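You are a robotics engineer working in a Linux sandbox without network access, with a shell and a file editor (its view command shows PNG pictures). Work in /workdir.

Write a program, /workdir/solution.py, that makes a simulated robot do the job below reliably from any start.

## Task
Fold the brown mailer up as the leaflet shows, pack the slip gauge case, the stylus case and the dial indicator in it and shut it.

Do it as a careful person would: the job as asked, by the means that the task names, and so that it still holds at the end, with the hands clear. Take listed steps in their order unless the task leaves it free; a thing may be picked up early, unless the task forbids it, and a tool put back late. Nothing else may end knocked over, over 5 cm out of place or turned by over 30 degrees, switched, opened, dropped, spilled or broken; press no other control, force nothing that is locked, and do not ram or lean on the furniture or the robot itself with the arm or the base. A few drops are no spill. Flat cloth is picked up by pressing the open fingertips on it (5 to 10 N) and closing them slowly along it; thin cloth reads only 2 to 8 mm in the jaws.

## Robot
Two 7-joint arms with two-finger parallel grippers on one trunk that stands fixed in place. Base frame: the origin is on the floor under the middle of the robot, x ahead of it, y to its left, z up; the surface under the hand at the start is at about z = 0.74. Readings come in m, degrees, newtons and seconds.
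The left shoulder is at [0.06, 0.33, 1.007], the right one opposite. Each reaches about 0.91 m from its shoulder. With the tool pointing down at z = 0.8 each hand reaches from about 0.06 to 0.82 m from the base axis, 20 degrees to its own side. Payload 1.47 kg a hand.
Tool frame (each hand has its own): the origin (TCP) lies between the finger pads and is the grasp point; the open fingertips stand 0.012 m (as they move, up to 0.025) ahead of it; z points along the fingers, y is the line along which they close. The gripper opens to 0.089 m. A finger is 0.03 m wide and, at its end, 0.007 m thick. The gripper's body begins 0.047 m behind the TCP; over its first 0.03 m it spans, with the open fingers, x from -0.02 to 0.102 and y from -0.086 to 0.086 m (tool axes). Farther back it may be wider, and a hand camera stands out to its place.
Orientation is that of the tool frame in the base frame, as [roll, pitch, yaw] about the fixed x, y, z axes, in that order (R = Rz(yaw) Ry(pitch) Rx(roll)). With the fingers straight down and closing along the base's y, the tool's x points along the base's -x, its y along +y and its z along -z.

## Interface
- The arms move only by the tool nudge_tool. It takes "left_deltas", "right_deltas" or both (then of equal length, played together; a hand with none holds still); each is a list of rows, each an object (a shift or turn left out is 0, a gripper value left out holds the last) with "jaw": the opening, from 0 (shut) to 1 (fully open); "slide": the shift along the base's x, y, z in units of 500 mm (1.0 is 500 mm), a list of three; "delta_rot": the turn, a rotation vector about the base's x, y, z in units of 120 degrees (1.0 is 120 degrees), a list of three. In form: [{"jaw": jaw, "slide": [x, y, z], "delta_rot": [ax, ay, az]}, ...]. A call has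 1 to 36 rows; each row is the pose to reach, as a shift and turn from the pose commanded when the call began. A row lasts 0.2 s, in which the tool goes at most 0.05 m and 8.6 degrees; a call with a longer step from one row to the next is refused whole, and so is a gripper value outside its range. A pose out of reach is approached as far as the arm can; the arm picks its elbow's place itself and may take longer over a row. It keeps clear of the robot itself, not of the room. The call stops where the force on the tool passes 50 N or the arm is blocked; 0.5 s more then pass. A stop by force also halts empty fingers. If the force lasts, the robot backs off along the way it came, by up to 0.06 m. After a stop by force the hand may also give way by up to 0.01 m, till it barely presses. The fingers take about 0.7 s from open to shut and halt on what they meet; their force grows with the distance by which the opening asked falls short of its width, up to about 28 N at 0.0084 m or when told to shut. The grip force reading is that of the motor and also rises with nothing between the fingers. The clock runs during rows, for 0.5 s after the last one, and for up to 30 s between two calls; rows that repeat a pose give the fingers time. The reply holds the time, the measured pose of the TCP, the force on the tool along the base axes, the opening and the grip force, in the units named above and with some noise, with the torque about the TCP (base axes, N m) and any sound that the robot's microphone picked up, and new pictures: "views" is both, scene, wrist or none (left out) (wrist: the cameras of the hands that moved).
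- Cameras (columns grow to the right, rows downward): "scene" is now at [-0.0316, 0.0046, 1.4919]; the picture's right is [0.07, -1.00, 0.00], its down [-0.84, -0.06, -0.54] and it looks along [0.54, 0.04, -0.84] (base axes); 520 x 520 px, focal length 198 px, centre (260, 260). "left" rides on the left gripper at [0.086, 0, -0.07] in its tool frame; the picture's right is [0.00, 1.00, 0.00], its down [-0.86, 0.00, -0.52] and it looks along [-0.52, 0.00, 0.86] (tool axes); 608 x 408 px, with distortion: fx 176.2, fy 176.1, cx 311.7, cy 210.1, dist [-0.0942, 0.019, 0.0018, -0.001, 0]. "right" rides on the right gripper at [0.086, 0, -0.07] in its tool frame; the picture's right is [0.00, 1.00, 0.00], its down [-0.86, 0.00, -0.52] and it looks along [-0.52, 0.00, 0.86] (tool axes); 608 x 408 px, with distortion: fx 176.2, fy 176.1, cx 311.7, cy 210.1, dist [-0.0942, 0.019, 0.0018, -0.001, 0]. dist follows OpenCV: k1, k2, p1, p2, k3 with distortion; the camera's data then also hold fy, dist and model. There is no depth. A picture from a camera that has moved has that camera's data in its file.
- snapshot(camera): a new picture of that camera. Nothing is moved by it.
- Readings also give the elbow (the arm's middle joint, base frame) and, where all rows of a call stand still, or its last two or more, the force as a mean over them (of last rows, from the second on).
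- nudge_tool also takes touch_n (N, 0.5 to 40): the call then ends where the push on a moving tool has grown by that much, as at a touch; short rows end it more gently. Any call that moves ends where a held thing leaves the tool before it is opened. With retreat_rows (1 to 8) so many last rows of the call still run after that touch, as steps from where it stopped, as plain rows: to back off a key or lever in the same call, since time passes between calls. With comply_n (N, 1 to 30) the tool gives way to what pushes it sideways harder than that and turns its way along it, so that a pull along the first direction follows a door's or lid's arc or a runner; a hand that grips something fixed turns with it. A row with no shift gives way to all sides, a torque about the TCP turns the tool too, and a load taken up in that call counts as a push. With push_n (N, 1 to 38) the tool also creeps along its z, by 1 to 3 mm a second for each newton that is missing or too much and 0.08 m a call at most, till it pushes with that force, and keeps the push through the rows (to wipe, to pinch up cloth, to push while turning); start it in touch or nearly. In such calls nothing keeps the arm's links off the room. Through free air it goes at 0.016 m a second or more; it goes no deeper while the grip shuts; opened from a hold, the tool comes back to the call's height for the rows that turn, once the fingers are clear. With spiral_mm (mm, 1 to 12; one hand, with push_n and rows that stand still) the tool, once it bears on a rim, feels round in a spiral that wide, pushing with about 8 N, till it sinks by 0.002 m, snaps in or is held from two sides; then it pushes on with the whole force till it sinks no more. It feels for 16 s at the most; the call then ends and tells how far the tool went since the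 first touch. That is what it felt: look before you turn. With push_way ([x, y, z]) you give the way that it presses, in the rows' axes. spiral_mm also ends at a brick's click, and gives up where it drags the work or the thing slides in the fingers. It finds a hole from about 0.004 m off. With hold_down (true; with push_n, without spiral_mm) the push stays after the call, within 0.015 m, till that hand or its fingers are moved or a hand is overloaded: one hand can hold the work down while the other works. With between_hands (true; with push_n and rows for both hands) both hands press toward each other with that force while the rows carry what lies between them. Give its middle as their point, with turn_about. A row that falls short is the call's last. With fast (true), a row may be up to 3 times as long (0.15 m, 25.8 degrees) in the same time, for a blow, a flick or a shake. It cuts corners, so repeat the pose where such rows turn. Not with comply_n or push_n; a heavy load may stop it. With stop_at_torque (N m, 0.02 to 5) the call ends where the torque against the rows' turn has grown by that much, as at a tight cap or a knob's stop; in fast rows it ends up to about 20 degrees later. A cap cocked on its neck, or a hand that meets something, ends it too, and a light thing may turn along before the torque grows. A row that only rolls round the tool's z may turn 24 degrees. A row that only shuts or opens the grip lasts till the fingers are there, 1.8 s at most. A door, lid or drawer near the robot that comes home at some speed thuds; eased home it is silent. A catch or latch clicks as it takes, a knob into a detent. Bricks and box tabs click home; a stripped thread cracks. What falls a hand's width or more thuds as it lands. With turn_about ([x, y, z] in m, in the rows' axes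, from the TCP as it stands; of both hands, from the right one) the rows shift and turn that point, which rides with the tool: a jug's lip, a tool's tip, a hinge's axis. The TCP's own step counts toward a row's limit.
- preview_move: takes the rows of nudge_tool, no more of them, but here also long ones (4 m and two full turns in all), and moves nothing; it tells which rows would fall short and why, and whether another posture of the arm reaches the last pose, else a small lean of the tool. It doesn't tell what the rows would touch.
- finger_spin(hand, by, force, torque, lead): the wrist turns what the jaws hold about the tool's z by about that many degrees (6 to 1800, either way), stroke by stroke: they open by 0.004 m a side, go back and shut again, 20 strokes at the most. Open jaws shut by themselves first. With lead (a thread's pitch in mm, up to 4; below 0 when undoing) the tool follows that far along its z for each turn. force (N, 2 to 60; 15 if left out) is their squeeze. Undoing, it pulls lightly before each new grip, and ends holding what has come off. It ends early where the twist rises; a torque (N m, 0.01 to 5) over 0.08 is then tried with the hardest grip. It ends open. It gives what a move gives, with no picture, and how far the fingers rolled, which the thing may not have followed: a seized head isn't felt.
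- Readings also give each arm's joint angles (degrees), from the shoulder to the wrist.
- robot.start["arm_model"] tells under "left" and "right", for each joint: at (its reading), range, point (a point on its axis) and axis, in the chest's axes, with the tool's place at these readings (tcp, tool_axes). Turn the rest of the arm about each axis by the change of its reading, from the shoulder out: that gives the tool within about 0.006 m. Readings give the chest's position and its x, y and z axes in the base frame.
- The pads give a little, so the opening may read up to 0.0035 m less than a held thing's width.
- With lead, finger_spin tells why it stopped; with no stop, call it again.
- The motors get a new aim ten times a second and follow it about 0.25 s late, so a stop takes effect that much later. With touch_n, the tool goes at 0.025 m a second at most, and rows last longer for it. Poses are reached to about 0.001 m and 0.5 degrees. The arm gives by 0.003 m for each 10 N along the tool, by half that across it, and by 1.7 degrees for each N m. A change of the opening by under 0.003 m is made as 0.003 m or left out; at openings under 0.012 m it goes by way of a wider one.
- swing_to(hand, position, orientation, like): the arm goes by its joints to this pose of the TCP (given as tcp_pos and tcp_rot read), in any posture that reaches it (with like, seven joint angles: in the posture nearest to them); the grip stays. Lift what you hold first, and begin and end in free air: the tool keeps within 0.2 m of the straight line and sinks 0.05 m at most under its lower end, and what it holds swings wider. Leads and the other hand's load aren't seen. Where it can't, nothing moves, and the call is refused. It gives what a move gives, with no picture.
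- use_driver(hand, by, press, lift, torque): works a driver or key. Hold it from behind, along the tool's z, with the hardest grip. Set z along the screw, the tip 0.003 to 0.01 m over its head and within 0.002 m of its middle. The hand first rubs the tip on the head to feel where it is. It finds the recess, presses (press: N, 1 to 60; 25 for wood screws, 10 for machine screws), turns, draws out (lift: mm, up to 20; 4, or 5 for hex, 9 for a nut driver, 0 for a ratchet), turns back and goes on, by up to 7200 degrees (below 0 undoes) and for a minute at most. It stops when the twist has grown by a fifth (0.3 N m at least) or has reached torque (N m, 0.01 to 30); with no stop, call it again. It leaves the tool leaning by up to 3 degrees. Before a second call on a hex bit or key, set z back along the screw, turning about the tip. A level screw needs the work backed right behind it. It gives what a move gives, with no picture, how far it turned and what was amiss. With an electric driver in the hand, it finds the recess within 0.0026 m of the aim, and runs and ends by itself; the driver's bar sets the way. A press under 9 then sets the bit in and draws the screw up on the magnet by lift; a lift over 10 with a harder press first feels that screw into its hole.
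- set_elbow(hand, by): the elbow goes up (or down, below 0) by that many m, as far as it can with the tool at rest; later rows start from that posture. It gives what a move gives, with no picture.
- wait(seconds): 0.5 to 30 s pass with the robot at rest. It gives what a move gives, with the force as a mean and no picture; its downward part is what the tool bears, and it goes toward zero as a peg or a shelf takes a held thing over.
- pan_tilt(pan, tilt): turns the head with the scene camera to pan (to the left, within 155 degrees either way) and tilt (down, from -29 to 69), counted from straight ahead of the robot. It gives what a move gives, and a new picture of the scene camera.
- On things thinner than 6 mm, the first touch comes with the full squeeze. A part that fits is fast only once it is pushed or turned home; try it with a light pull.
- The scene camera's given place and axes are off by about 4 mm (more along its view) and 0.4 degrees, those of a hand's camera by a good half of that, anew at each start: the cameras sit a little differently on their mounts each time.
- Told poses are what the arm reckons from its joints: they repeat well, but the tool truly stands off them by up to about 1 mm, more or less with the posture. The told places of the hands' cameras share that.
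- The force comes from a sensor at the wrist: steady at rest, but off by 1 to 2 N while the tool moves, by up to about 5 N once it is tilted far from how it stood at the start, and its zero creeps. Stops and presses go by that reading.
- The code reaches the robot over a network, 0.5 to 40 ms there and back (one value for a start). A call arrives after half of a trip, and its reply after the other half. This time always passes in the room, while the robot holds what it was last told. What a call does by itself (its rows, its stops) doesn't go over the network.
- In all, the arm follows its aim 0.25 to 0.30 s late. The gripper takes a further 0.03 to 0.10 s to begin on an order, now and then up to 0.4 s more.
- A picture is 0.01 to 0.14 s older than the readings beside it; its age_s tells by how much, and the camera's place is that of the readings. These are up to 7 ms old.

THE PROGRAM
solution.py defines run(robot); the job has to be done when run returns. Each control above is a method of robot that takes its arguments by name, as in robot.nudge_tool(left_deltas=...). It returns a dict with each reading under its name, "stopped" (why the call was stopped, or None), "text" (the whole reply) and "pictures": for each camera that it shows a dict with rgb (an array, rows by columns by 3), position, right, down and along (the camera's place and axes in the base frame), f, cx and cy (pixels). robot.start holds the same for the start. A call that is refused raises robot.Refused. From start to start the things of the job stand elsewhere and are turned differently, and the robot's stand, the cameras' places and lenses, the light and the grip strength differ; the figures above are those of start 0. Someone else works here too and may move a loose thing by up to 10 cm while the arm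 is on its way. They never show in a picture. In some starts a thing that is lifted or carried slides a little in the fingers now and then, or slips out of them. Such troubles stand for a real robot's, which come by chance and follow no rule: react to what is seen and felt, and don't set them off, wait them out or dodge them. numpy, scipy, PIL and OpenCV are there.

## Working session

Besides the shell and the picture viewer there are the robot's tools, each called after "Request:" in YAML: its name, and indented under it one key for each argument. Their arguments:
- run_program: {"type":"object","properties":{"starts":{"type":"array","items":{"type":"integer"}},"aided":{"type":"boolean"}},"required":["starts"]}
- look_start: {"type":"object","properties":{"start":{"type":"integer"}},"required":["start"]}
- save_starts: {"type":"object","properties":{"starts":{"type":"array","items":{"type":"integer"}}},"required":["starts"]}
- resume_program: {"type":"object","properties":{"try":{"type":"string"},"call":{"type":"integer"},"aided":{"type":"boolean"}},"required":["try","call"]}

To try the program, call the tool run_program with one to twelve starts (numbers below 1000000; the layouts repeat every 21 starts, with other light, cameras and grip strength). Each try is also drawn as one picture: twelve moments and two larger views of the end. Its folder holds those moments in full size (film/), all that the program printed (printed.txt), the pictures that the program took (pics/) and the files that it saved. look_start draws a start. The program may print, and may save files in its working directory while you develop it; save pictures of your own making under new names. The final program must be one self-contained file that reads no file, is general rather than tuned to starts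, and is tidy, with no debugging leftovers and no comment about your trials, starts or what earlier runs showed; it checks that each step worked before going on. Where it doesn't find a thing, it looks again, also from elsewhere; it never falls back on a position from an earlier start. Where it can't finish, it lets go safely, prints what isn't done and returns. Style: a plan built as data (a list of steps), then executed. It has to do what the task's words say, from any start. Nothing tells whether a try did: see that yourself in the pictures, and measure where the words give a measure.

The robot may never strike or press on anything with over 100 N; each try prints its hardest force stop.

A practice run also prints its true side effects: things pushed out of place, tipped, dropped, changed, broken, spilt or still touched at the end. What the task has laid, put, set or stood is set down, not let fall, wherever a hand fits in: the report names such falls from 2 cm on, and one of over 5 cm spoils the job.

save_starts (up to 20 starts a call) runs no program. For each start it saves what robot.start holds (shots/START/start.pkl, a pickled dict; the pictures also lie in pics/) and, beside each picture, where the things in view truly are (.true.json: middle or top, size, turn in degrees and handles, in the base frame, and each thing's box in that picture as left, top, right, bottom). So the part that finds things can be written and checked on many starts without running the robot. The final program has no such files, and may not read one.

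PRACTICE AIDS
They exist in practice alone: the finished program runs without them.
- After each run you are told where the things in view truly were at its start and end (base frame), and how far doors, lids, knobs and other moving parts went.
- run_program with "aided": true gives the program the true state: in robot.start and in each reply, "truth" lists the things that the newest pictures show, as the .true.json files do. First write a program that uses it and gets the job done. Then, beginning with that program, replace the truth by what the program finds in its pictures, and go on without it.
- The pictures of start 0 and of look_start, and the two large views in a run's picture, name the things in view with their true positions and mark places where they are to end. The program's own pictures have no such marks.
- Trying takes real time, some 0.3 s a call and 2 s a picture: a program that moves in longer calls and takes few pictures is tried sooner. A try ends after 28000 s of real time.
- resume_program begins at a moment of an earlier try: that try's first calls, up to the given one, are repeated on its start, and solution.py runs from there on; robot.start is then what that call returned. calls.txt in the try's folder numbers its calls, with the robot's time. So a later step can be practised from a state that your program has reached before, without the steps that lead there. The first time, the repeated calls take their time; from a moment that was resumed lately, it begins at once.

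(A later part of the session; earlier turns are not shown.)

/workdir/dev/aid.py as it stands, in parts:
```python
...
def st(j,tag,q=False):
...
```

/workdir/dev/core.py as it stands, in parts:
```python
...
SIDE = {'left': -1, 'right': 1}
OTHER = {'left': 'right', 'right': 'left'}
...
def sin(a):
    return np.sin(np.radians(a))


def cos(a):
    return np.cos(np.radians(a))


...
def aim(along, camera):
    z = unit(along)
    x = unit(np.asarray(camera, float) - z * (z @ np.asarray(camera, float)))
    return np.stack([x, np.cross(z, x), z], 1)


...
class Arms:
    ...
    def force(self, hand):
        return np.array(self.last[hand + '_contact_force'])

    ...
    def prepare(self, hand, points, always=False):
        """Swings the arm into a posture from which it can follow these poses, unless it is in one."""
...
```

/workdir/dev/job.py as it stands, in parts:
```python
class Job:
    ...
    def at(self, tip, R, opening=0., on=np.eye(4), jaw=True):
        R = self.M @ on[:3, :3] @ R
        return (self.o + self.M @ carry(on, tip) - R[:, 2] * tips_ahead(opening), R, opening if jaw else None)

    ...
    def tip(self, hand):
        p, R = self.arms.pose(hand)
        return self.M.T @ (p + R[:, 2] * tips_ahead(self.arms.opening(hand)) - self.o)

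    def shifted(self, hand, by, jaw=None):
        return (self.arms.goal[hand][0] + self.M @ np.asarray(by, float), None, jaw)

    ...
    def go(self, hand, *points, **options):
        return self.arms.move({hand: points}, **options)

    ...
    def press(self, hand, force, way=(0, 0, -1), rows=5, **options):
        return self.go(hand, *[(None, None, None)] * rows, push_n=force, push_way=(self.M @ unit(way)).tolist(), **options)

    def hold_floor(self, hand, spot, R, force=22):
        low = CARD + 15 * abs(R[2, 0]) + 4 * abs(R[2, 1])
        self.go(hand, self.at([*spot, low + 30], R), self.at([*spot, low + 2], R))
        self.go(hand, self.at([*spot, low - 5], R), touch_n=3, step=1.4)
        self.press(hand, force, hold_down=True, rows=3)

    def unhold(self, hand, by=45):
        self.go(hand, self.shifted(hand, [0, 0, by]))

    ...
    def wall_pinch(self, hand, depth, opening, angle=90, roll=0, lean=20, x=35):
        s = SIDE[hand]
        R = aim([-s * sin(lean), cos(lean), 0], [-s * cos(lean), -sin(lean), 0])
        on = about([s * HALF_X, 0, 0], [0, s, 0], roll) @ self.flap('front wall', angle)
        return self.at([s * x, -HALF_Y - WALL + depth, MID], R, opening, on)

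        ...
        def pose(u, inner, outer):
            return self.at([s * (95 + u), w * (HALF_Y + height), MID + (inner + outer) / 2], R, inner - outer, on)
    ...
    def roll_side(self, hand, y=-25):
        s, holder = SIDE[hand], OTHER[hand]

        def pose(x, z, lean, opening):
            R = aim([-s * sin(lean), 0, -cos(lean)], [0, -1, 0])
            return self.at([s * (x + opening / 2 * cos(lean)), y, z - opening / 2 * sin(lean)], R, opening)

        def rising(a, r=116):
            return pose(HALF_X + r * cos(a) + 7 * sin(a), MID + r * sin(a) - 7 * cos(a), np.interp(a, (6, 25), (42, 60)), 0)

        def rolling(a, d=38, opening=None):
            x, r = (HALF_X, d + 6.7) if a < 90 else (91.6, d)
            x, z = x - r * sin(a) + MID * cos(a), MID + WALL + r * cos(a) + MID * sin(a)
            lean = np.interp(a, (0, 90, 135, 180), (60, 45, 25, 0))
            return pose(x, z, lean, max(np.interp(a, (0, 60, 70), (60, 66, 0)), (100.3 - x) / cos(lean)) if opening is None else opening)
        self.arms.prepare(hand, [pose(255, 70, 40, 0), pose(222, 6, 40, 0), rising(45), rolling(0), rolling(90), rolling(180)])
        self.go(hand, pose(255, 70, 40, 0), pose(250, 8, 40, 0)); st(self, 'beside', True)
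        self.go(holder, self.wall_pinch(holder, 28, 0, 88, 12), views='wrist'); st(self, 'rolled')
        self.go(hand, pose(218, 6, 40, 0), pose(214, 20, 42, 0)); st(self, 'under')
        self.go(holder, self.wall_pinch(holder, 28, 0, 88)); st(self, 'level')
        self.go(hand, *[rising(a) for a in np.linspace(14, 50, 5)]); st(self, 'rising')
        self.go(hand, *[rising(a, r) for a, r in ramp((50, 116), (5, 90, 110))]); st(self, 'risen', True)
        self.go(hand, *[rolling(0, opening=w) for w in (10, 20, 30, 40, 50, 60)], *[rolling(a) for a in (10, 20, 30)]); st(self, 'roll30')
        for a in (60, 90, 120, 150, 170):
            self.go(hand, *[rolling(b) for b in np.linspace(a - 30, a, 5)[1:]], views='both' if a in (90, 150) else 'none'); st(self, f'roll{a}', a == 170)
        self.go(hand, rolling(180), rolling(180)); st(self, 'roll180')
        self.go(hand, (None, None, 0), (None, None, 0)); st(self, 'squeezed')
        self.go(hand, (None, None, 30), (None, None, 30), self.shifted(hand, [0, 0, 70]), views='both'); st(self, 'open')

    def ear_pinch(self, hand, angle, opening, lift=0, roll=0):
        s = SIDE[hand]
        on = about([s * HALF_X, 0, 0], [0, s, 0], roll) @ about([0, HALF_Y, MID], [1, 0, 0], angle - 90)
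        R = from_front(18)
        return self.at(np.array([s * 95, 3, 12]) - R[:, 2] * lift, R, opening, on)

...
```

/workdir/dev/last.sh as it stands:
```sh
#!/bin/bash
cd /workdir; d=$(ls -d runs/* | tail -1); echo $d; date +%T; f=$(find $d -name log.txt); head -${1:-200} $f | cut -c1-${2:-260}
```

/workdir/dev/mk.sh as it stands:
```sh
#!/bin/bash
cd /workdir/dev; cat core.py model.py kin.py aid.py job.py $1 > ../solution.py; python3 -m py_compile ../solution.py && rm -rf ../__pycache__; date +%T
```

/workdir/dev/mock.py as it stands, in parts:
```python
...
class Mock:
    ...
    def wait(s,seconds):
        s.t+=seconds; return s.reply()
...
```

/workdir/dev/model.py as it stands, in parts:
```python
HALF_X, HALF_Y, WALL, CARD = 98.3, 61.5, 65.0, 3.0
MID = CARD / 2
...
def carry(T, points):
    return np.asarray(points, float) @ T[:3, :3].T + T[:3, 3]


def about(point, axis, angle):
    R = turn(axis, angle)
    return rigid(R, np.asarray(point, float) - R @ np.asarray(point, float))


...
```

```bash
cd /workdir/dev; ./last.sh 200 250
```

```text
runs/021_start10
10:03:32
let go t118 L(-35.1,-95.8,81.1) F(0.4,0.4,-0.3) w30 R(197.9,-47.0,137.4) F(1.0,0.1,-0.1) w43 B(3,2,1) y-90 t0 bw=75 fw=67 rbe=93 rfe=94 
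away t121 L(-199.7,-51.1,99.5) F(-0.0,1.4,-0.7) w0 q[44,25,-58,133,75,88,-152] R(198.2,-47.2,137.3) F(1.0,0.0,-0.2) w43 q[15,25,-36,129,76,99,-156] B(3,2,1) y-90 t0 bw~75 rfe=94 
pinched t126 L(-202.8,-53.6,99.5) F(0.1,1.0,-0.8) w0 q[44,25,-58,133,75,88,-152] R(34.8,-75.2,35.8) F(0.5,0.1,1.1) w3 q[50,14,-3,137,106,-1,-152] B(-0,1,2) y-90 t0 bw=75 fw=68 rbe=92 rfe=94 
upright t127 L(-197.8,-49.0,99.6) F(0.2,1.0,-0.7) w0 q[44,25,-58,133,75,88,-152] R(35.3,-63.4,38.6) F(0.3,-0.1,1.7) w3 q[47,14,-13,134,44,26,-94] B(0,0,2) y-90 t0 bw=73 fw=88 rbe=92 rfe=93 
behind t130 L(-140.5,-90.5,32.4) F(0.0,1.6,-0.8) w0 q[39,35,-46,139,90,92,-166] R(35.2,-63.0,38.8) F(0.2,-0.1,0.2) w3 q[47,14,-13,134,44,26,-94] B(0,0,2) y-90 t0 bw=73 fw=88 rbe=92 rfe=93 
pushed t131 L(-115.7,-29.3,33.9) F(-1.1,0.8,-0.2) w0 R(35.6,-62.8,38.4) F(1.5,0.6,0.2) w3 B(1,1,1) y-91 t0 bw=73 fw=88 lfe=68 rbe=92 rfe=93 
backed t134 L(-87.9,-44.5,34.2) F(-0.6,1.3,-0.9) w39 R(35.3,-63.0,38.7) F(1.4,-0.1,0.4) w3 B(0,0,2) y-90 t0 bw=73 fw=88 lfe=110 rbe=92 rfe=93 
squeezed t138 L(-69.8,-60.3,33.9) F(-0.1,1.4,-0.7) w7 R(35.2,-63.2,38.8) F(0.4,-0.6,1.1) w3 B(0,0,2) y-90 t0 bw=73 fw=88 lfe=172 rbe=92 rfe=93 
left t141 L(-180.2,-46.5,33.9) F(0.1,1.4,-0.6) w42 R(35.2,-63.1,38.6) F(0.7,-0.2,0.5) w3 B(0,0,2) y-90 t0 bw=73 fw=88 lfe=94 rbe=92 rfe=93 
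behind t143 L(-140.9,89.9,33.1) F(0.0,1.3,-0.8) w0 q[26,54,-39,100,95,97,-146] R(35.2,-63.0,38.6) F(0.3,-0.1,0.3) w3 q[47,14,-13,134,44,26,-94] B(0,0,2) y-90 t0 bw=73 fw=88 lfe=94 rbe=92 rfe=93 
pushed t146 L(-115.7,28.8,34.2) F(-1.1,1.8,-0.8) w0 R(35.4,-63.2,38.5) F(1.1,-0.5,0.1) w3 B(0,0,2) y-90 t0 bw=90 fw=88 lbe=70 lfe=94 rbe=92 rfe=93 
backed t148 L(-88.0,43.3,34.1) F(-0.6,2.5,-1.1) w40 R(35.4,-63.4,38.5) F(1.4,-1.4,0.4) w3 B(-0,-1,2) y-90 t0 bw=89 fw=88 lbe=110 lfe=94 rbe=92 rfe=93 
squeezed t151 L(-71.0,60.8,33.6) F(-2.0,3.5,0.3) w7 R(35.9,-63.3,38.4) F(2.6,-1.8,0.6) w3 B(1,-1,1) y-90 t0 bw=88 fw=88 lbe=172 lfe=94 llw=-4 lid=-5 rbe=92 rfe=93 
left t154 L(-179.6,44.9,33.7) F(0.2,1.5,-0.6) w42 R(35.3,-62.9,38.6) F(0.7,-0.0,0.5) w3 B(0,0,2) y-90 t0 bw=79 fw=88 lbe=93 lfe=94 rbe=92 rfe=93 
SWING left [  22.    9.    6.  119.   -4.   49. -149.] [  22.7    8.7    5.9  118.9   -3.7   48.9 -149.1] 2.6999999999999886
astride t160 L(-95.8,7.2,25.5) F(-0.1,0.1,0.1) w30 q[22,22,5,122,-7,34,-147] R(35.1,-63.0,38.6) F(0.5,-0.2,0.2) w3 q[47,14,-13,134,44,26,-94] B(0,0,2) y-90 t0 bw=77 fw=88 lbe=93 lfe=94 rbe=92 rfe=93 
light t161 L(-94.7,7.2,26.0) F(-0.8,-0.1,-0.1) w3 R(35.2,-63.0,38.6) F(0.5,-0.2,0.3) w3 B(0,0,2) y-90 t0 bw=77 fw=88 lbe=91 lfe=91 rbe=92 rfe=93 
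19.6
stroked t163 L(-92.1,8.8,21.5) F(-2.3,0.5,19.0) w3 R(35.4,-61.7,38.4) F(-0.1,3.2,-0.9) w4 B(1,-2,1) y-91 t0 bw=79 fw=92 lbe=92 lfe=92 rbe=92 rfe=93 
gripped t163 L(-92.6,6.3,14.4) F(-0.5,4.5,21.5) w3 R(35.5,-62.3,38.4) F(0.2,2.6,0.4) w4 B(1,-2,1) y-91 t0 bw=83 fw=92 lbe=91 lfe=92 rbe=92 rfe=93 
19.4
let go t166 L(-93.3,4.4,9.7) F(1.3,5.1,14.9) w3 R(35.4,-65.2,91.4) F(0.7,-0.3,-0.1) w30 B(1,-3,1) y-91 t0 bw=88 fw=92 lbe=91 lfe=91 rbe=92 rfe=93 
end t167 L(-93.3,4.3,9.4) F(1.6,4.9,14.8) w3 R(35.2,-64.8,91.5) F(0.5,-0.1,0.0) w30 B(1,-3,1) y-91 t0 bw=88 fw=92 lbe=91 lfe=91 rbe=92 rfe=93 
```

```bash
cd /workdir/dev; python3 - <<'E'
s=open('job.py').read()
s=s.replace("""        self.go(holder, self.wall_pinch(holder, 28, 0, 88, 12), views='wrist'); st(self, 'rolled')
""","""        level = (*self.arms.goal[holder], None)
        self.go(holder, self.tilted(holder, 9), views='wrist'); st(self, 'rolled')
""").replace("""        self.go(holder, self.wall_pinch(holder, 28, 0, 88)); st(self, 'level')""","""        self.go(holder, level); st(self, 'level')""")
s+='''
    def tilted(self, hand, angle):
        s = SIDE[hand]
        T = about(self.o + self.M @ [s * HALF_X, 0, 0], self.M @ [0, s, 0], angle)
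        p, R = self.arms.goal[hand]
        return carry(T, p), T[:3, :3] @ R, None
'''
open('job.py','w').write(s)
E
cat > e5.py <<'E'
def run(robot):
    j=Job(robot)
    j.go('left', j.shifted('left',[0,0,-3])); st(j,'x')
    j.go('right', j.shifted('right',[120,0,40]))
    j.roll_side('right')
    j.arms.last=robot.wait(seconds=2); st(j,'end')
E
./mk.sh e5.py
```

```text
10:03:55
```

Request:
resume_program:
  try: "021_start10"
  call: 85
  aided: true

```text
start 10: the program ran to its end; ended at 198 s after 19 calls; force stops 0; side effects: gauge mailer left front ear is still touched; gauge mailer left back ear is still touched; gauge mailer left side is still touched; picture: runs/022_start10/film.png
truly, at the start (base frame, m): brown mailer middle [0.538, 0.05, 0.741], turned -105.0 degrees; slip gauge case middle [0.395, -0.307, 0.749], turned 161.0 degrees; brown mailer inside top [0.542, 0.049, 0.743], turned -105.0 degrees; stylus case middle [0.561, -0.338, 0.748], turned 43.0 degrees; dial indicator middle [0.404, 0.35, 0.748], turned 21.0 degrees; brown mailer right inner wall middle [0.485, -0.145, 0.741], turned to 0.0 degrees (shut 90.0, open 0.0); brown mailer right wall top middle [0.494, -0.111, 0.741], turned to 0.0 degrees (shut 90.0, open 0.0); brown mailer front wall middle [0.447, 0.075, 0.741], turned to 0.0 degrees (shut 90.0, open 0.0); brown mailer left front ear middle [0.48, 0.193, 0.741], turned to -0.0 degrees (shut 90.0, open 0.0); brown mailer right outer wall middle [0.504, -0.076, 0.741], turned to 0.0 degrees (shut 90.0, open 0.0); brown mailer right front ear middle [0.416, -0.044, 0.741], turned to -0.0 degrees (shut 90.0, open 0.0); brown mailer left outer wall middle [0.572, 0.177, 0.741], turned to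 0.0 degrees (shut 90.0, open 0.0); brown mailer left wall top middle [0.581, 0.211, 0.741], turned to 0.0 degrees (shut 90.0, open 0.0); brown mailer right back ear middle [0.595, -0.092, 0.741], turned to 0.0 degrees (shut 90.0, open 0.0); brown mailer left inner wall middle [0.59, 0.246, 0.741], turned to 0.0 degrees (shut 90.0, open 0.0); brown mailer back wall middle [0.629, 0.026, 0.741], turned to -0.0 degrees (shut 90.0, open 0.0)
truly, at the end (base frame, m): brown mailer middle [0.508, -0.002, 0.742], turned -90.0 degrees; slip gauge case middle [0.359, -0.29, 0.749], turned 176.0 degrees; brown mailer inside top [0.512, -0.002, 0.743], turned -90.0 degrees; stylus case middle [0.405, -0.331, 0.748], turned 43.0 degrees; dial indicator middle [0.404, 0.35, 0.748], turned 21.0 degrees; brown mailer left front ear middle [0.475, 0.093, 0.772], turned to 90.0 degrees (shut 90.0, open 0.0); brown mailer left back ear middle [0.543, 0.093, 0.773], turned to 90.1 degrees (shut 90.0, open 0.0); brown mailer left outer wall middle [0.508, 0.129, 0.742], turned to 0.6 degrees (shut 90.0, open 0.0); brown mailer right inner wall middle [0.508, -0.113, 0.815], turned to 59.3 degrees (shut 90.0, open 0.0); brown mailer left wall top middle [0.508, 0.165, 0.742], turned to -0.5 degrees (shut 90.0, open 0.0); brown mailer right front ear middle [0.475, -0.097, 0.772], turned to 89.3 degrees (shut 90.0, open 0.0); brown mailer right lid wing middle [0.571, -0.113, 0.867], turned to 1.2 degrees (shut 90.0, open 0.0); brown mailer right outer wall middle [0.508, -0.121, 0.767], turned to 51.0 degrees (shut 90.0, open 0.0); brown mailer right back ear middle [0.542, -0.097, 0.773], turned to 89.5 degrees (shut 90.0, open 0.0); brown mailer left inner wall middle [0.508, 0.201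, 0.742], turned to 0.5 degrees (shut 90.0, open 0.0); brown mailer front wall middle [0.447, -0.002, 0.774], turned to 90.9 degrees (shut 90.0, open 0.0)
truly, parts that move: brown mailer right inner wall turns from 90 (shut) to 0 (open) degrees: 0 at the start, 0 to 110.8 on the way, 59.3 at the end; brown mailer right wall top turns from 90 (shut) to 0 (open) degrees: 0 at the start, 0 to 69.3 on the way, 69.3 at the end; brown mailer front wall turns from 90 (shut) to 0 (open) degrees: 0 at the start, 0 to 92.2 on the way, 90.9 at the end; brown mailer left front ear turns from 90 (shut) to 0 (open) degrees: -0 at the start, -0.3 to 172 on the way, 90 at the end; brown mailer right outer wall turns from 90 (shut) to 0 (open) degrees: 0 at the start, 0 to 90.5 on the way, 51 at the end; brown mailer right front ear turns from 90 (shut) to 0 (open) degrees: -0 at the start, -0 to 93.5 on the way, 89.3 at the end; brown mailer left outer wall turns from 90 (shut) to 0 (open) degrees: 0 at the start, 0 to 8.5 on the way, 0.6 at the end; brown mailer left wall top turns from 90 (shut) to 0 (open) degrees: 0 at the start, -0.6 to 0 on the way, -0.5 at the end
```

```bash
cd /workdir/dev; ./last.sh 200 250
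```

```text
runs/022_start10
10:08:12
x t168 L(-94.3,5.2,8.4) F(0.6,4.1,17.9) w3 R(35.3,-61.5,91.3) F(0.5,0.0,-0.1) w30 B(0,-0,1) y-91 t0 bw=90 fw=92 lbe=91 lfe=91 rbe=92 rfe=93 
SWING right [ -92.   75.   84.  135.  -47.   52. -155.] [ -91.4   75.1   83.7  134.5  -46.8   52.1 -154.7] 3.8999999999999773
beside t174 L(-94.3,4.9,8.0) F(0.5,3.8,17.6) w3 q[37,20,-10,134,-32,10,-121] R(249.2,-25.2,7.5) F(0.8,-0.4,0.2) w0 q[-88,78,74,134,-53,46,-156] B(0,-0,1) y-91 t0 bw=90 fw=92 lbe=91 lfe=91 
rolled t175 L(-95.6,4.7,8.3) F(1.1,3.0,19.3) w3 R(249.1,-25.5,7.8) F(0.6,-0.1,0.1) w0 B(-1,-0,16) y-91 t8 bw=90 fw=92 lbe=91 lfe=91 low=8 
under t176 L(-95.7,4.7,8.2) F(0.6,2.8,19.6) w3 R(214.7,-25.0,19.7) F(3.1,0.3,0.1) w0 B(-1,-0,16) y-91 t8 bw=90 fw=92 lbe=91 lfe=91 low=8 row=3 
level t177 L(-94.7,4.8,8.0) F(-1.0,2.6,19.7) w3 R(214.0,-25.2,19.5) F(0.9,-0.1,-0.8) w0 B(0,-0,2) y-91 t1 bw=90 fw=92 lbe=91 lfe=91 riw=7 row=13 rwt=8 
rising t179 L(-94.7,4.8,7.9) F(-0.7,2.6,19.4) w3 R(178.0,-25.4,85.7) F(1.4,0.3,-0.8) w0 B(0,-0,3) y-91 t1 bw=90 fw=92 lbe=91 lfe=91 riw=6 row=45 rwt=7 
risen t181 L(-94.7,4.7,7.9) F(-0.0,2.5,19.0) w3 q[37,20,-10,134,-31,10,-122] R(105.2,-25.7,111.1) F(1.6,-0.2,0.3) w0 q[-78,86,80,137,-45,35,-150] B(0,-0,2) y-91 t0 bw~90 fw=92 lbe=90 lfe=91 rfe=93 riw=6 row=84 rwt=6 
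roll30 t183 L(-94.8,4.7,7.9) F(0.0,2.9,19.1) w3 R(95.7,-25.1,80.7) F(3.2,0.2,1.0) w64 B(0,-0,2) y-91 t0 bw~90 fw=92 lbe=91 lfe=91 rbe=92 rfe=93 riw=13 row=90 rwt=18 
roll60 t185 L(-94.7,4.6,7.9) F(-0.2,2.3,19.4) w3 R(81.9,-25.4,65.9) F(1.6,0.0,1.8) w68 B(0,-0,1) y-91 t0 bw~90 fw=92 lbe=91 lfe=91 rbe=92 rfe=93 riw=12 row=90 rwt=48 
roll90 t186 L(-94.7,4.6,7.9) F(-0.3,2.5,19.4) w3 R(76.4,-25.1,45.5) F(1.2,0.0,3.0) w65 B(0,-0,1) y-91 t0 fw=92 lbe=91 lfe=91 rbe=92 rfe=93 riw=25 row=90 rwt=68 
roll120 t188 L(-94.8,4.6,8.0) F(-0.8,1.5,20.1) w3 R(78.1,-25.5,36.4) F(-0.5,-0.0,2.6) w50 B(0,-0,1) y-91 t0 fw=91 lbe=91 lfe=91 rbe=92 rfe=93 riw=52 row=90 rwt=69 
roll150 t189 L(-94.8,4.6,8.0) F(-0.2,2.2,19.7) w3 R(84.9,-25.4,30.3) F(-0.4,-0.4,1.5) w30 B(0,-0,1) y-91 t0 fw=91 lbe=91 lfe=91 rbe=92 rfe=93 riw=81 row=90 rwt=69 
STOPPED stopped in row 4 (right hand): the held thing left the tool; the commanded pose is now the measured one
roll170 t191 L(-94.8,3.9,7.8) F(-0.1,-0.5,0.6) w3 q[39,20,-11,134,-29,10,-123] R(91.3,-25.6,27.8) F(0.4,0.0,-0.2) w18 q[-40,46,71,125,-54,49,-115] B(0,-0,2) y-91 t0 fw=91 lbe=91 lfe=91 rbe=90 rfe=90 riw=99 row=89 rwt=69 
roll180 t192 L(-94.3,4.4,8.0) F(0.1,0.3,0.8) w3 R(95.1,-24.7,28.6) F(0.0,-0.3,-0.2) w11 B(-0,1,2) y-91 t0 fw=91 lbe=91 lfe=91 rbe=90 rfe=90 riw=109 row=90 rwt=69 
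squeezed t194 L(-94.8,4.2,7.9) F(-0.2,-0.0,1.2) w3 R(95.5,-25.0,28.5) F(0.2,-0.2,-0.1) w9 B(0,-0,2) y-91 t0 fw=91 lbe=90 lfe=91 rbe=90 rfe=90 riw=111 row=90 rwt=69 
open t195 L(-95.3,4.5,8.1) F(-0.1,0.2,0.5) w3 R(95.8,-24.6,98.9) F(0.8,0.2,0.1) w30 B(-0,2,2) y-90 t0 bw~89 fw=91 lbe=90 lfe=90 rbe=90 rfe=89 riw=59 row=51 
end t198 L(-94.7,4.4,8.1) F(-0.2,0.1,1.3) w3 R(95.1,-25.0,98.9) F(0.5,-0.1,-0.1) w30 B(1,1,1) y-90 t0 bw~89 fw=91 lbe=90 lfe=90 rbe=90 rfe=89 riw=59 row=51 
```

```bash
cd /workdir/dev; cat >> job.py <<'E'

    def ease_walls(self, hand, by=5):
        other = OTHER[hand]
        s = SIDE[other]
        R = aim([-s * sin(20), sin(12), -1], [0, -1, 0])
        self.arms.prepare(other, [self.at([s * 40, -30, 130], R), self.at([0, 0, 5], R)] + [self.side_pose(other, *k) for k in ((100, 100, 30, 0), (255, 70, 40, 0), (222, 6, 40, 0), (105, 110, 60, 0), (90, 28, 0, 10))])
        self.go(other, self.at([s * 20, -10, 110], R))
        self.hold_floor(other, (0, 0), R, 30); st(self, 'hold', True)
        z = self.tip(hand)[2]
        for k in range(6):
            self.go(hand, self.shifted(hand, [0, 0, 2])); st(self, f'up{self.tip(hand)[2] - z:.1f}')
            if self.tip(hand)[2] - z > by:
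                break
        self.unhold(other, 110); st(self, 'eased')

    def side_pose(self, hand, x, z, lean, opening, y=-25):
        s = SIDE[hand]
        R = aim([-s * sin(lean), 0, -cos(lean)], [0, -1, 0])
        return self.at([s * (x + opening / 2 * cos(lean)), y, z - opening / 2 * sin(lean)], R, opening)
E
cat > e5.py <<'E'
def run(robot):
    j=Job(robot)
    j.press('left',22,rows=4); st(j,'x')
    j.go('right', j.shifted('right',[80,0,60]))
    j.ease_walls('left')
    j.go('right', j.side_pose('right',150,110,35,0))
    j.roll_side('right')
    j.arms.last=robot.wait(seconds=2); st(j,'end')
E
./mk.sh e5.py
```

```text
10:10:50
```

Request:
resume_program:
  try: "021_start10"
  call: 85
  aided: true

```text
start 10: the program ran to its end; ended at 211 s after 30 calls; force stops 0; side effects: gauge mailer left front ear is still touched; gauge mailer left back ear is still touched; picture: runs/023_start10/film.png
truly, at the start (base frame, m): brown mailer middle [0.538, 0.05, 0.741], turned -105.0 degrees; slip gauge case middle [0.395, -0.307, 0.749], turned 161.0 degrees; brown mailer inside top [0.542, 0.049, 0.743], turned -105.0 degrees; stylus case middle [0.561, -0.338, 0.748], turned 43.0 degrees; dial indicator middle [0.404, 0.35, 0.748], turned 21.0 degrees; brown mailer right inner wall middle [0.485, -0.145, 0.741], turned to 0.0 degrees (shut 90.0, open 0.0); brown mailer right wall top middle [0.494, -0.111, 0.741], turned to 0.0 degrees (shut 90.0, open 0.0); brown mailer front wall middle [0.447, 0.075, 0.741], turned to 0.0 degrees (shut 90.0, open 0.0); brown mailer left front ear middle [0.48, 0.193, 0.741], turned to -0.0 degrees (shut 90.0, open 0.0); brown mailer right outer wall middle [0.504, -0.076, 0.741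], turned to 0.0 degrees (shut 90.0, open 0.0); brown mailer right front ear middle [0.416, -0.044, 0.741], turned to -0.0 degrees (shut 90.0, open 0.0); brown mailer left outer wall middle [0.572, 0.177, 0.741], turned to 0.0 degrees (shut 90.0, open 0.0); brown mailer left wall top middle [0.581, 0.211, 0.741], turned to 0.0 degrees (shut 90.0, open 0.0); brown mailer right back ear middle [0.595, -0.092, 0.741], turned to 0.0 degrees (shut 90.0, open 0.0); brown mailer left inner wall middle [0.59, 0.246, 0.741], turned to 0.0 degrees (shut 90.0, open 0.0); brown mailer back wall middle [0.629, 0.026, 0.741], turned to -0.0 degrees (shut 90.0, open 0.0)
truly, at the end (base frame, m): brown mailer middle [0.509, -0.002, 0.742], turned -90.0 degrees; slip gauge case middle [0.359, -0.29, 0.749], turned 176.0 degrees; brown mailer inside top [0.513, -0.002, 0.744], turned -90.0 degrees; stylus case middle [0.405, -0.331, 0.748], turned 43.0 degrees; dial indicator middle [0.404, 0.35, 0.748], turned 21.0 degrees; brown mailer left front ear middle [0.472, 0.093, 0.777], turned to 89.7 degrees (shut 90.0, open 0.0); brown mailer left back ear middle [0.548, 0.092, 0.777], turned to 89.7 degrees (shut 90.0, open 0.0); brown mailer left outer wall middle [0.509, 0.129, 0.743], turned to 0.5 degrees (shut 90.0, open 0.0); brown mailer right inner wall middle [0.509, -0.115, 0.816], turned to 57.0 degrees (shut 90.0, open 0.0); brown mailer left wall top middle [0.509, 0.164, 0.743], turned to 1.1 degrees (shut 90.0, open 0.0); brown mailer right front ear middle [0.471, -0.098, 0.776], turned to 89.3 degrees (shut 90.0, open 0.0); brown mailer right outer wall middle [0.509, -0.121, 0.767], turned to 50.8 degrees (shut 90.0, open 0.0); brown mailer right lid wing middle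 [0.587, -0.114, 0.867], turned to 1.2 degrees (shut 90.0, open 0.0); brown mailer right back ear middle [0.547, -0.098, 0.777], turned to 88.4 degrees (shut 90.0, open 0.0); brown mailer left inner wall middle [0.509, 0.2, 0.745], turned to 0.7 degrees (shut 90.0, open 0.0); brown mailer front wall middle [0.444, -0.002, 0.774], turned to 83.8 degrees (shut 90.0, open 0.0)
truly, parts that move: brown mailer right inner wall turns from 90 (shut) to 0 (open) degrees: 0 at the start, 0 to 110.8 on the way, 57 at the end; brown mailer right wall top turns from 90 (shut) to 0 (open) degrees: 0 at the start, 0 to 76.3 on the way, 69.2 at the end; brown mailer front wall turns from 90 (shut) to 0 (open) degrees: 0 at the start, 0 to 92.2 on the way, 83.8 at the end; brown mailer left front ear turns from 90 (shut) to 0 (open) degrees: -0 at the start, -0 to 91.7 on the way, 89.7 at the end; brown mailer right outer wall turns from 90 (shut) to 0 (open) degrees: 0 at the start, 0 to 91.7 on the way, 50.8 at the end; brown mailer right front ear turns from 90 (shut) to 0 (open) degrees: -0 at the start, -0 to 105.1 on the way, 89.3 at the end; brown mailer left outer wall turns from 90 (shut) to 0 (open) degrees: 0 at the start, 0 to 7 on the way, 0.5 at the end; brown mailer left wall top turns from 90 (shut) to 0 (open) degrees: 0 at the start, -0.6 to 1.2 on the way, 1.1 at the end
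```

```bash
cd /workdir/dev; ./last.sh 200 250
```

```text
runs/023_start10
10:13:46
x t168 L(-94.2,5.2,8.0) F(-0.6,0.7,22.9) w3 R(35.3,-61.6,91.4) F(0.5,0.0,0.0) w30 B(0,-0,1) y-91 t0 bw=90 fw=92 lbe=91 lfe=91 rbe=92 rfe=93 
SWING right [ -55.   44.   90.  132.  -58.   40. -106.] [ -55.2   44.    90.3  132.3  -58.1   39.7 -106.2] 3.700000000000017
hold t178 L(-94.8,4.9,8.1) F(-1.8,1.1,0.6) w3 q[36,20,-9,134,-32,10,-122] R(-0.8,0.5,6.1) F(10.0,-6.3,29.0) w0 q[-28,52,61,122,-76,28,-96] B(-0,1,1) y-91 t0 bw=90 fw=92 lbe=91 lfe=91 rbe=92 rfe=93 
up0.0 t179 L(-94.8,4.9,8.1) F(-1.7,2.5,-0.1) w3 R(-0.9,0.4,6.0) F(11.2,-7.1,31.4) w0 B(-0,1,1) y-91 t0 bw=90 fw=92 lbe=91 lfe=91 rbe=92 rfe=93 
up1.5 t180 L(-95.2,4.7,9.6) F(-1.4,3.5,0.1) w3 R(-1.0,0.5,6.0) F(11.2,-7.2,31.6) w0 B(-0,1,1) y-91 t0 bw=88 fw=90 lbe=91 lfe=91 rbe=92 rfe=93 
up3.1 t181 L(-95.1,4.8,11.2) F(-1.7,3.1,0.2) w3 R(-1.0,0.5,6.0) F(10.9,-7.0,31.4) w0 B(-0,1,1) y-91 t0 bw=87 fw=89 lbe=91 lfe=91 rbe=92 rfe=93 
up4.9 t182 L(-95.1,4.5,13.0) F(-1.5,0.3,0.0) w3 R(-1.1,0.5,6.0) F(10.7,-6.7,31.3) w0 B(-1,1,1) y-91 t0 bw=85 fw=87 lbe=91 lfe=91 rbe=92 rfe=93 
up7.6 t182 L(-95.1,5.0,15.7) F(-2.1,0.8,-0.3) w3 R(-1.6,0.9,6.1) F(9.8,-6.2,31.0) w0 B(-1,1,1) y-91 t0 bw=82 fw=84 lbe=91 lfe=91 rbe=92 rfe=93 
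eased t184 L(-94.3,5.1,17.2) F(0.0,0.0,0.0) w3 R(-0.1,-0.2,99.9) F(0.5,-0.3,-0.2) w0 B(-0,1,3) y-91 t0 bw=82 fw=84 lbe=91 lfe=91 rbe=92 rfe=93 
beside t188 L(-94.4,5.1,17.1) F(0.0,-0.1,0.1) w3 q[36,19,-8,134,-31,12,-122] R(249.9,-24.4,8.5) F(0.5,-0.1,0.1) w0 q[-88,78,74,134,-53,46,-156] B(1,1,2) y-91 t0 bw=82 fw=84 lbe=90 lfe=90 
rolled t189 L(-97.3,5.4,17.9) F(0.2,0.4,0.3) w3 R(249.7,-24.5,8.4) F(0.5,-0.1,0.0) w0 B(-1,2,18) y-90 t9 bw=82 fw=84 lbe=90 lfe=90 low=7 
under t190 L(-98.0,5.6,18.1) F(-1.4,0.3,0.1) w3 R(214.4,-24.9,20.2) F(1.7,-0.1,-0.1) w0 B(-2,2,18) y-90 t9 bw=82 fw=84 lbe=90 lfe=91 low=7 row=2 
level t191 L(-94.8,5.2,17.5) F(-0.8,-0.1,0.3) w3 R(214.5,-25.1,20.0) F(1.5,-0.3,-0.5) w0 B(1,2,5) y-90 t1 bw=82 fw=84 lbe=90 lfe=90 riw=7 row=13 rwt=7 
rising t193 L(-94.7,4.9,17.5) F(-0.5,-0.0,0.5) w3 R(178.5,-24.9,85.8) F(1.6,0.0,-1.0) w0 B(1,2,5) y-90 t1 bw=82 fw=84 lbe=90 lfe=90 rfe=93 riw=6 row=44 rwt=7 
risen t195 L(-94.8,5.0,17.2) F(-0.8,0.1,-0.2) w3 q[36,19,-9,134,-30,12,-123] R(105.5,-24.5,111.4) F(1.9,-0.3,-0.1) w0 q[-78,87,80,137,-46,35,-150] B(1,2,4) y-90 t1 bw~81 fw=84 lbe=90 lfe=90 rbe=92 rfe=93 riw=6 row=84 rwt=7 
roll30 t197 L(-95.4,5.3,17.1) F(-2.2,0.6,-0.2) w3 R(96.3,-24.5,80.8) F(3.1,-0.5,1.0) w64 B(-1,1,2) y-91 t0 bw~81 fw=84 lbe=92 lfe=92 rbe=99 rfe=102 riw=13 row=91 rwt=15 
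roll60 t199 L(-94.5,5.2,17.3) F(-0.3,0.3,-0.2) w3 R(81.3,-24.4,65.1) F(1.5,-0.8,2.6) w65 B(-0,1,2) y-91 t0 fw=84 lbe=91 lfe=91 rbe=101 rfe=105 riw=13 row=92 rwt=47 
roll90 t200 L(-95.1,5.2,17.1) F(-0.8,0.2,0.0) w3 R(77.3,-24.5,45.7) F(1.7,-0.1,2.1) w68 B(-0,1,2) y-91 t0 fw=84 lbe=91 lfe=91 rbe=99 rfe=102 riw=12 row=91 rwt=76 
roll120 t202 L(-94.8,5.2,17.2) F(-0.5,-0.0,-0.2) w3 R(78.5,-24.6,36.9) F(0.8,-0.2,3.3) w50 B(-0,1,2) y-91 t0 fw=84 lbe=91 lfe=91 rbe=96 rfe=96 riw=46 row=91 rwt=73 
STOPPED stopped in row 4 (right hand): the held thing left the tool; the commanded pose is now the measured one
roll150 t203 L(-94.4,5.1,17.3) F(0.2,-0.1,0.1) w3 R(85.8,-25.1,31.5) F(0.0,-0.7,1.9) w31 B(-0,1,2) y-91 t0 fw=84 lbe=90 lfe=91 rbe=90 rfe=91 riw=75 row=89 rwt=72 
roll170 t205 L(-94.4,5.2,17.1) F(-0.5,0.1,0.0) w3 q[36,19,-9,134,-30,12,-123] R(91.4,-25.3,29.1) F(0.6,-0.2,0.2) w18 q[-41,47,72,124,-55,50,-115] B(-0,1,2) y-91 t0 fw=84 lbe=91 lfe=91 rbe=89 rfe=89 riw=96 row=89 rwt=70 
roll180 t206 L(-94.1,5.2,17.0) F(0.3,0.1,0.0) w3 R(95.2,-24.7,28.4) F(-0.1,-0.2,0.1) w12 B(1,1,2) y-91 t0 fw=84 lbe=90 lfe=90 rbe=90 rfe=90 riw=106 row=90 rwt=70 
squeezed t207 L(-94.5,5.3,16.9) F(-0.7,0.6,-0.1) w3 R(95.5,-25.0,28.5) F(1.0,-1.0,0.5) w10 B(-0,1,2) y-91 t0 fw=84 lbe=91 lfe=91 rbe=90 rfe=90 riw=111 row=90 rwt=69 
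open t208 L(-94.4,5.1,17.0) F(-0.2,-0.1,0.1) w3 R(95.6,-25.1,98.2) F(0.3,0.0,0.1) w30 B(1,2,2) y-90 t0 bw~82 fw=84 lbe=90 lfe=90 rbe=88 rfe=89 riw=57 row=51 
end t211 L(-94.3,5.1,17.0) F(-0.2,-0.1,0.0) w3 R(95.5,-24.9,98.1) F(0.3,0.0,0.0) w30 B(1,2,2) y-90 t0 bw~82 fw=84 lbe=90 lfe=90 rbe=88 rfe=89 riw=57 row=51 
```

```bash
cd /workdir/dev; python3 - <<'E'
s=open('job.py').read()
a=s.index("        def rolling(a, d=38")
b=s.index("        self.arms.prepare(hand, [pose(255")
s=s[:a]+'''        def rolling(a, opening=None):
            d = np.interp(a, (110, 180), (38, 50))
            x, r = (HALF_X, d + 6.7) if a < 90 else (91.6, d)
            x, z = x - r * sin(a) + MID * cos(a), MID + WALL + r * cos(a) + MID * sin(a)
            lean = np.interp(a, (0, 90, 135, 180), (60, 45, 24, 4))
            return pose(x, z, lean, max(np.interp(a, (0, 60, 70), (60, 66, 0)), (100.3 - x) / cos(lean) + np.interp(a, (120, 180), (0, 2.5))) if opening is None else opening)
'''+s[b:]
a=s.index("        for a in (60, 90, 120, 150, 170):")
b=s.index("    def ear_pinch")
s=s[:a]+'''        marks = (30, 75, 95, 110, 130, 150, 165, 173, 180)
        for a0, a1 in zip(marks, marks[1:]):
            self.go(hand, *[rolling(b) for b in np.linspace(a0, a1, 2 + (a1 - a0) // 7)[1:]]); st(self, f'roll{a1}')
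        self.go(hand, rolling(180), rolling(180), views='both'); st(self, 'roll180')

'''+s[b:]
open('job.py','w').write(s)
E
cat > e5.py <<'E'
def run(robot):
    j=Job(robot)
    j.press('left',22,rows=4); st(j,'x')
    j.go('left',(None,None,None)); st(j,'x')
    j.arms.goal['left']=j.arms.pose('left')
    j.go('right', j.shifted('right',[120,0,40])); st(j,'x')
    j.go('left',j.shifted('left',[0,0,3])); st(j,'up')
    j.roll_side('right')
    j.go('right',(None,None,0),(None,None,0)); st(j,'squeezed')
    for k in range(3):
        j.go('right',j.shifted('right',[0,0,-3])); st(j,'down')
    j.go('right', (None, None, 30), (None, None, 30), j.shifted('right', [0, 0, 70]), views='both'); st(j, 'open')
E
./mk.sh e5.py
```

```text
10:14:52
```

Request:
resume_program:
  try: "021_start10"
  call: 85
  aided: true

```text
start 10: the program ran to its end; ended at 204 s after 26 calls; force stops 0; side effects: gauge mailer left front ear is still touched; gauge mailer left back ear is still touched; gauge mailer right inner is still touched; picture: runs/024_start10/film.png
truly, at the start (base frame, m): brown mailer middle [0.538, 0.05, 0.741], turned -105.0 degrees; slip gauge case middle [0.395, -0.307, 0.749], turned 161.0 degrees; brown mailer inside top [0.542, 0.049, 0.743], turned -105.0 degrees; stylus case middle [0.561, -0.338, 0.748], turned 43.0 degrees; dial indicator middle [0.404, 0.35, 0.748], turned 21.0 degrees; brown mailer right inner wall middle [0.485, -0.145, 0.741], turned to 0.0 degrees (shut 90.0, open 0.0); brown mailer right wall top middle [0.494, -0.111, 0.741], turned to 0.0 degrees (shut 90.0, open 0.0); brown mailer front wall middle [0.447, 0.075, 0.741], turned to 0.0 degrees (shut 90.0, open 0.0); brown mailer left front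 ear middle [0.48, 0.193, 0.741], turned to -0.0 degrees (shut 90.0, open 0.0); brown mailer right outer wall middle [0.504, -0.076, 0.741], turned to 0.0 degrees (shut 90.0, open 0.0); brown mailer right front ear middle [0.416, -0.044, 0.741], turned to -0.0 degrees (shut 90.0, open 0.0); brown mailer left outer wall middle [0.572, 0.177, 0.741], turned to 0.0 degrees (shut 90.0, open 0.0); brown mailer left wall top middle [0.581, 0.211, 0.741], turned to 0.0 degrees (shut 90.0, open 0.0); brown mailer right back ear middle [0.595, -0.092, 0.741], turned to 0.0 degrees (shut 90.0, open 0.0); brown mailer left inner wall middle [0.59, 0.246, 0.741], turned to 0.0 degrees (shut 90.0, open 0.0); brown mailer back wall middle [0.629, 0.026, 0.741], turned to -0.0 degrees (shut 90.0, open 0.0)
truly, at the end (base frame, m): brown mailer middle [0.509, -0.001, 0.741], turned -90.0 degrees; slip gauge case middle [0.359, -0.29, 0.749], turned 176.0 degrees; brown mailer inside top [0.513, -0.001, 0.743], turned -90.0 degrees; stylus case middle [0.405, -0.331, 0.748], turned 43.0 degrees; dial indicator middle [0.404, 0.35, 0.748], turned 21.0 degrees; brown mailer left front ear middle [0.475, 0.094, 0.772], turned to 89.5 degrees (shut 90.0, open 0.0); brown mailer left back ear middle [0.543, 0.094, 0.773], turned to 89.5 degrees (shut 90.0, open 0.0); brown mailer right inner wall middle [0.509, -0.093, 0.813], turned to 41.2 degrees (shut 90.0, open 0.0); brown mailer left outer wall middle [0.509, 0.13, 0.742], turned to 0.4 degrees (shut 90.0, open 0.0); brown mailer right wall top middle [0.509, -0.126, 0.803], turned to 61.5 degrees (shut 90.0, open 0.0); brown mailer right front ear middle [0.475, -0.097, 0.772], turned to 89.2 degrees (shut 90.0, open 0.0); brown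 mailer right outer wall middle [0.509, -0.114, 0.771], turned to 64.4 degrees (shut 90.0, open 0.0); brown mailer left wall top middle [0.509, 0.165, 0.742], turned to -0.6 degrees (shut 90.0, open 0.0); brown mailer right back ear middle [0.543, -0.097, 0.773], turned to 89.5 degrees (shut 90.0, open 0.0); brown mailer right lid wing middle [0.571, -0.113, 0.867], turned to 1.2 degrees (shut 90.0, open 0.0); brown mailer left inner wall middle [0.509, 0.201, 0.742], turned to 0.5 degrees (shut 90.0, open 0.0)
truly, parts that move: brown mailer right inner wall turns from 90 (shut) to 0 (open) degrees: 0 at the start, 0 to 66.3 on the way, 41.2 at the end; brown mailer right wall top turns from 90 (shut) to 0 (open) degrees: 0 at the start, 0 to 98 on the way, 61.5 at the end; brown mailer front wall turns from 90 (shut) to 0 (open) degrees: 0 at the start, 0 to 92.2 on the way, 90.9 at the end; brown mailer left front ear turns from 90 (shut) to 0 (open) degrees: -0 at the start, -0 to 91 on the way, 89.5 at the end; brown mailer right outer wall turns from 90 (shut) to 0 (open) degrees: 0 at the start, 0 to 90.5 on the way, 64.4 at the end; brown mailer right front ear turns from 90 (shut) to 0 (open) degrees: -0 at the start, -0 to 93.4 on the way, 89.2 at the end; brown mailer left outer wall turns from 90 (shut) to 0 (open) degrees: 0 at the start, 0 to 8.8 on the way, 0.4 at the end; brown mailer left wall top turns from 90 (shut) to 0 (open) degrees: 0 at the start, -0.6 to 0 on the way, -0.6 at the end
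```

```bash
cd /workdir/dev; ./last.sh 200 250 | sed -E 's/ (lbe|lfe)=[0-9]+//g'
```

```text
runs/024_start10
10:17:52
x t168 L(-94.2,5.2,8.0) F(-0.6,0.7,22.6) w3 R(35.3,-61.6,91.4) F(0.6,-0.1,-0.1) w30 B(0,-0,1) y-91 t0 bw=90 fw=92 rbe=92 rfe=93 
x t169 L(-94.2,5.2,8.0) F(-0.5,0.6,22.5) w3 R(35.3,-61.7,91.4) F(0.6,0.0,0.0) w30 B(0,-0,1) y-91 t0 bw=90 fw=92 rbe=92 rfe=93 
x t171 L(-94.2,5.2,7.9) F(-0.9,0.6,22.7) w3 R(156.3,-62.1,131.8) F(0.5,-0.1,-0.1) w30 B(0,-0,1) y-91 t0 bw=90 fw=92 rfe=93 
up t171 L(-94.2,5.2,7.9) F(0.7,3.1,17.2) w3 R(155.7,-61.5,131.9) F(0.5,-0.1,0.0) w30 B(0,-0,1) y-91 t0 bw=90 fw=92 rfe=93 
SWING right [ -92.   75.   84.  135.  -47.   52. -155.] [ -91.4   75.    83.5  134.6  -46.7   51.8 -154.8] 4.299999999999983
beside t177 L(-94.3,4.9,7.9) F(0.7,3.0,16.8) w3 q[37,20,-10,134,-32,10,-122] R(249.9,-24.9,8.2) F(0.3,0.1,0.2) w0 q[-88,77,74,134,-53,46,-156] B(0,-0,1) y-91 t0 bw=90 fw=92 
rolled t178 L(-95.4,4.6,8.1) F(3.4,4.2,16.9) w3 R(249.2,-25.4,8.1) F(0.5,-0.1,0.1) w0 B(-1,-0,16) y-91 t9 bw=90 fw=92 low=9 
under t179 L(-95.6,4.6,8.1) F(3.3,4.3,16.3) w3 R(214.7,-24.6,20.7) F(2.8,-0.2,0.1) w0 B(-1,-0,16) y-91 t9 bw=90 fw=92 low=9 rfe=93 row=2 
level t180 L(-94.7,4.6,7.7) F(0.5,3.3,16.7) w3 R(214.2,-24.8,20.2) F(1.0,-0.1,-0.7) w0 B(0,-0,3) y-91 t1 bw=90 fw=92 rfe=93 riw=7 row=13 rwt=8 
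rising t182 L(-94.8,4.6,7.7) F(0.6,3.6,16.5) w3 R(177.8,-24.8,85.6) F(1.4,-0.3,-0.8) w0 B(0,-0,3) y-91 t1 bw=90 fw=92 rfe=93 riw=6 row=45 rwt=7 
risen t183 L(-94.8,4.5,7.7) F(0.9,3.5,17.2) w3 q[37,20,-10,134,-31,10,-122] R(105.2,-24.6,112.0) F(1.6,0.2,-0.1) w0 q[-78,86,80,137,-45,35,-150] B(0,-0,2) y-91 t0 bw~90 fw=92 rbe=92 rfe=93 riw=5 row=84 rwt=6 
roll30 t186 L(-94.8,4.5,7.7) F(0.8,2.5,17.8) w3 R(96.1,-24.8,81.1) F(3.1,0.1,0.9) w64 B(0,-0,2) y-91 t0 bw~90 fw=92 rbe=92 rfe=93 riw=13 row=90 rwt=18 
roll75 t188 L(-94.8,4.5,7.7) F(0.6,3.0,17.5) w3 R(77.8,-25.2,56.2) F(0.3,0.2,2.4) w68 B(0,-0,1) y-91 t0 bw~90 fw=92 rbe=92 rfe=93 riw=12 row=90 rwt=62 
roll95 t190 L(-94.8,4.4,7.7) F(0.7,3.1,17.7) w3 R(77.2,-25.2,45.8) F(2.0,-0.9,5.9) w65 B(0,-0,1) y-91 t0 bw~90 fw=92 rbe=92 rfe=93 riw=23 row=90 rwt=70 
STOPPED stopped in row 3 (right hand): the held thing left the tool; the commanded pose is now the measured one
roll110 t192 L(-95.1,3.9,7.9) F(-0.3,-0.6,-0.2) w3 R(77.9,-25.1,40.2) F(0.4,-0.6,2.2) w56 B(0,-0,2) y-91 t0 bw~90 fw=91 rbe=92 rfe=93 riw=39 row=90 rwt=71 
roll130 t193 L(-95.0,4.3,8.0) F(-0.4,0.3,0.0) w3 R(79.8,-24.9,30.4) F(0.4,-0.1,1.8) w47 B(0,-0,1) y-91 t0 bw=90 fw=91 rbe=92 rfe=93 riw=35 row=89 rwt=94 
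roll150 t194 L(-94.3,4.4,8.2) F(0.6,-0.5,1.5) w3 R(84.1,-25.2,22.7) F(-1.2,-0.6,1.3) w35 B(1,-0,1) y-91 t0 bw=90 fw=91 rbe=91 rfe=91 riw=50 row=89 rwt=98 
roll165 t195 L(-94.6,4.5,8.2) F(1.1,-0.5,0.8) w3 R(89.0,-24.9,19.7) F(-1.1,-0.1,1.8) w25 B(1,-0,1) y-90 t0 bw=90 fw=91 rbe=90 rfe=90 riw=63 row=89 rwt=98 
roll173 t196 L(-94.4,4.4,8.2) F(1.9,-0.2,1.0) w3 R(89.7,-24.5,20.2) F(-4.1,-0.7,6.3) w24 B(2,-0,1) y-90 t0 bw=90 fw=91 rbe=90 rfe=90 riw=63 row=89 rwt=98 
roll180 t197 L(-93.3,4.2,8.2) F(3.6,-0.0,0.3) w3 R(92.0,-24.2,20.9) F(-5.9,-1.0,7.6) w24 B(4,1,1) y-90 t0 bw=90 fw=91 rbe=90 rfe=90 riw=64 row=89 rwt=98 
roll180 t198 L(-93.4,4.1,8.3) F(3.7,-0.0,0.2) w3 R(92.0,-24.1,20.9) F(-4.4,-2.3,9.5) w24 B(4,1,1) y-90 t0 fw=91 rbe=90 rfe=90 riw=64 row=89 rwt=97 
squeezed t199 L(-93.4,4.1,8.3) F(3.6,-0.2,0.2) w3 R(92.1,-24.2,20.9) F(-4.0,-1.8,10.2) w24 B(4,1,1) y-90 t0 fw=91 rbe=90 rfe=90 riw=65 row=89 rwt=97 
down t200 L(-93.4,4.1,8.3) F(3.7,0.1,0.3) w3 R(92.1,-24.1,20.9) F(-2.3,-4.1,15.7) w24 B(4,1,1) y-90 t0 fw=91 rbe=90 rfe=90 riw=66 row=89 rwt=96 
down t201 L(-93.5,4.2,8.4) F(3.6,0.3,0.2) w3 R(92.1,-24.1,20.8) F(0.6,-6.2,23.7) w24 B(4,1,1) y-90 t0 fw=91 rbe=90 rfe=90 riw=66 row=89 rwt=96 
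down t202 L(-93.5,4.2,8.4) F(3.7,0.6,0.1) w3 R(92.2,-24.0,20.7) F(2.3,-6.7,29.5) w24 B(4,1,1) y-90 t0 fw=91 rbe=90 rfe=90 riw=66 row=89 rwt=96 
open t204 L(-95.4,4.7,8.6) F(-0.2,0.5,1.7) w3 R(97.2,-24.8,77.1) F(0.7,0.1,0.4) w30 B(-0,2,1) y-90 t0 bw~89 rbe=90 rfe=89 riw=41 row=64 rwt=62 
```

```bash
cd /workdir/dev; python3 - <<'E'
s=open('job.py').read()
s=s.replace("""            d = np.interp(a, (110, 180), (38, 50))
""","""            d = np.interp(a, (110, 150, 180), (38, 44, 38))
""").replace("(60, 45, 24, 4))","(60, 45, 24, 0))").replace("np.interp(a, (120, 180), (0, 2.5))","0")
s+='''
    def raise_pinch(self, hand, by):
        target = self.tip(hand)[2] + by
        for _ in range(6):
            short = target - self.tip(hand)[2]
            if short < 0.5:
                break
            self.go(hand, self.shifted(hand, [0, 0, short + 0.3 * max(0, self.arms.force(hand)[2] - 3)])); st(self, 'up')
'''
open('job.py','w').write(s)
E
cat > e5.py <<'E'
def run(robot):
    j=Job(robot)
    j.press('left',22,rows=4); st(j,'x')
    j.go('right', j.shifted('right',[120,0,40])); st(j,'x')
    j.raise_pinch('left',3.2)
    j.roll_side('right')
    j.go('right',(None,None,0),(None,None,0)); st(j,'squeezed')
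    for k in range(4):
        j.go('right',j.shifted('right',[0,0,-3])); st(j,'down')
    j.go('right', (None, None, 30), (None, None, 30), j.shifted('right', [0, 0, 70]), views='both'); st(j, 'open')
E
./mk.sh e5.py
```

```text
10:18:24
```

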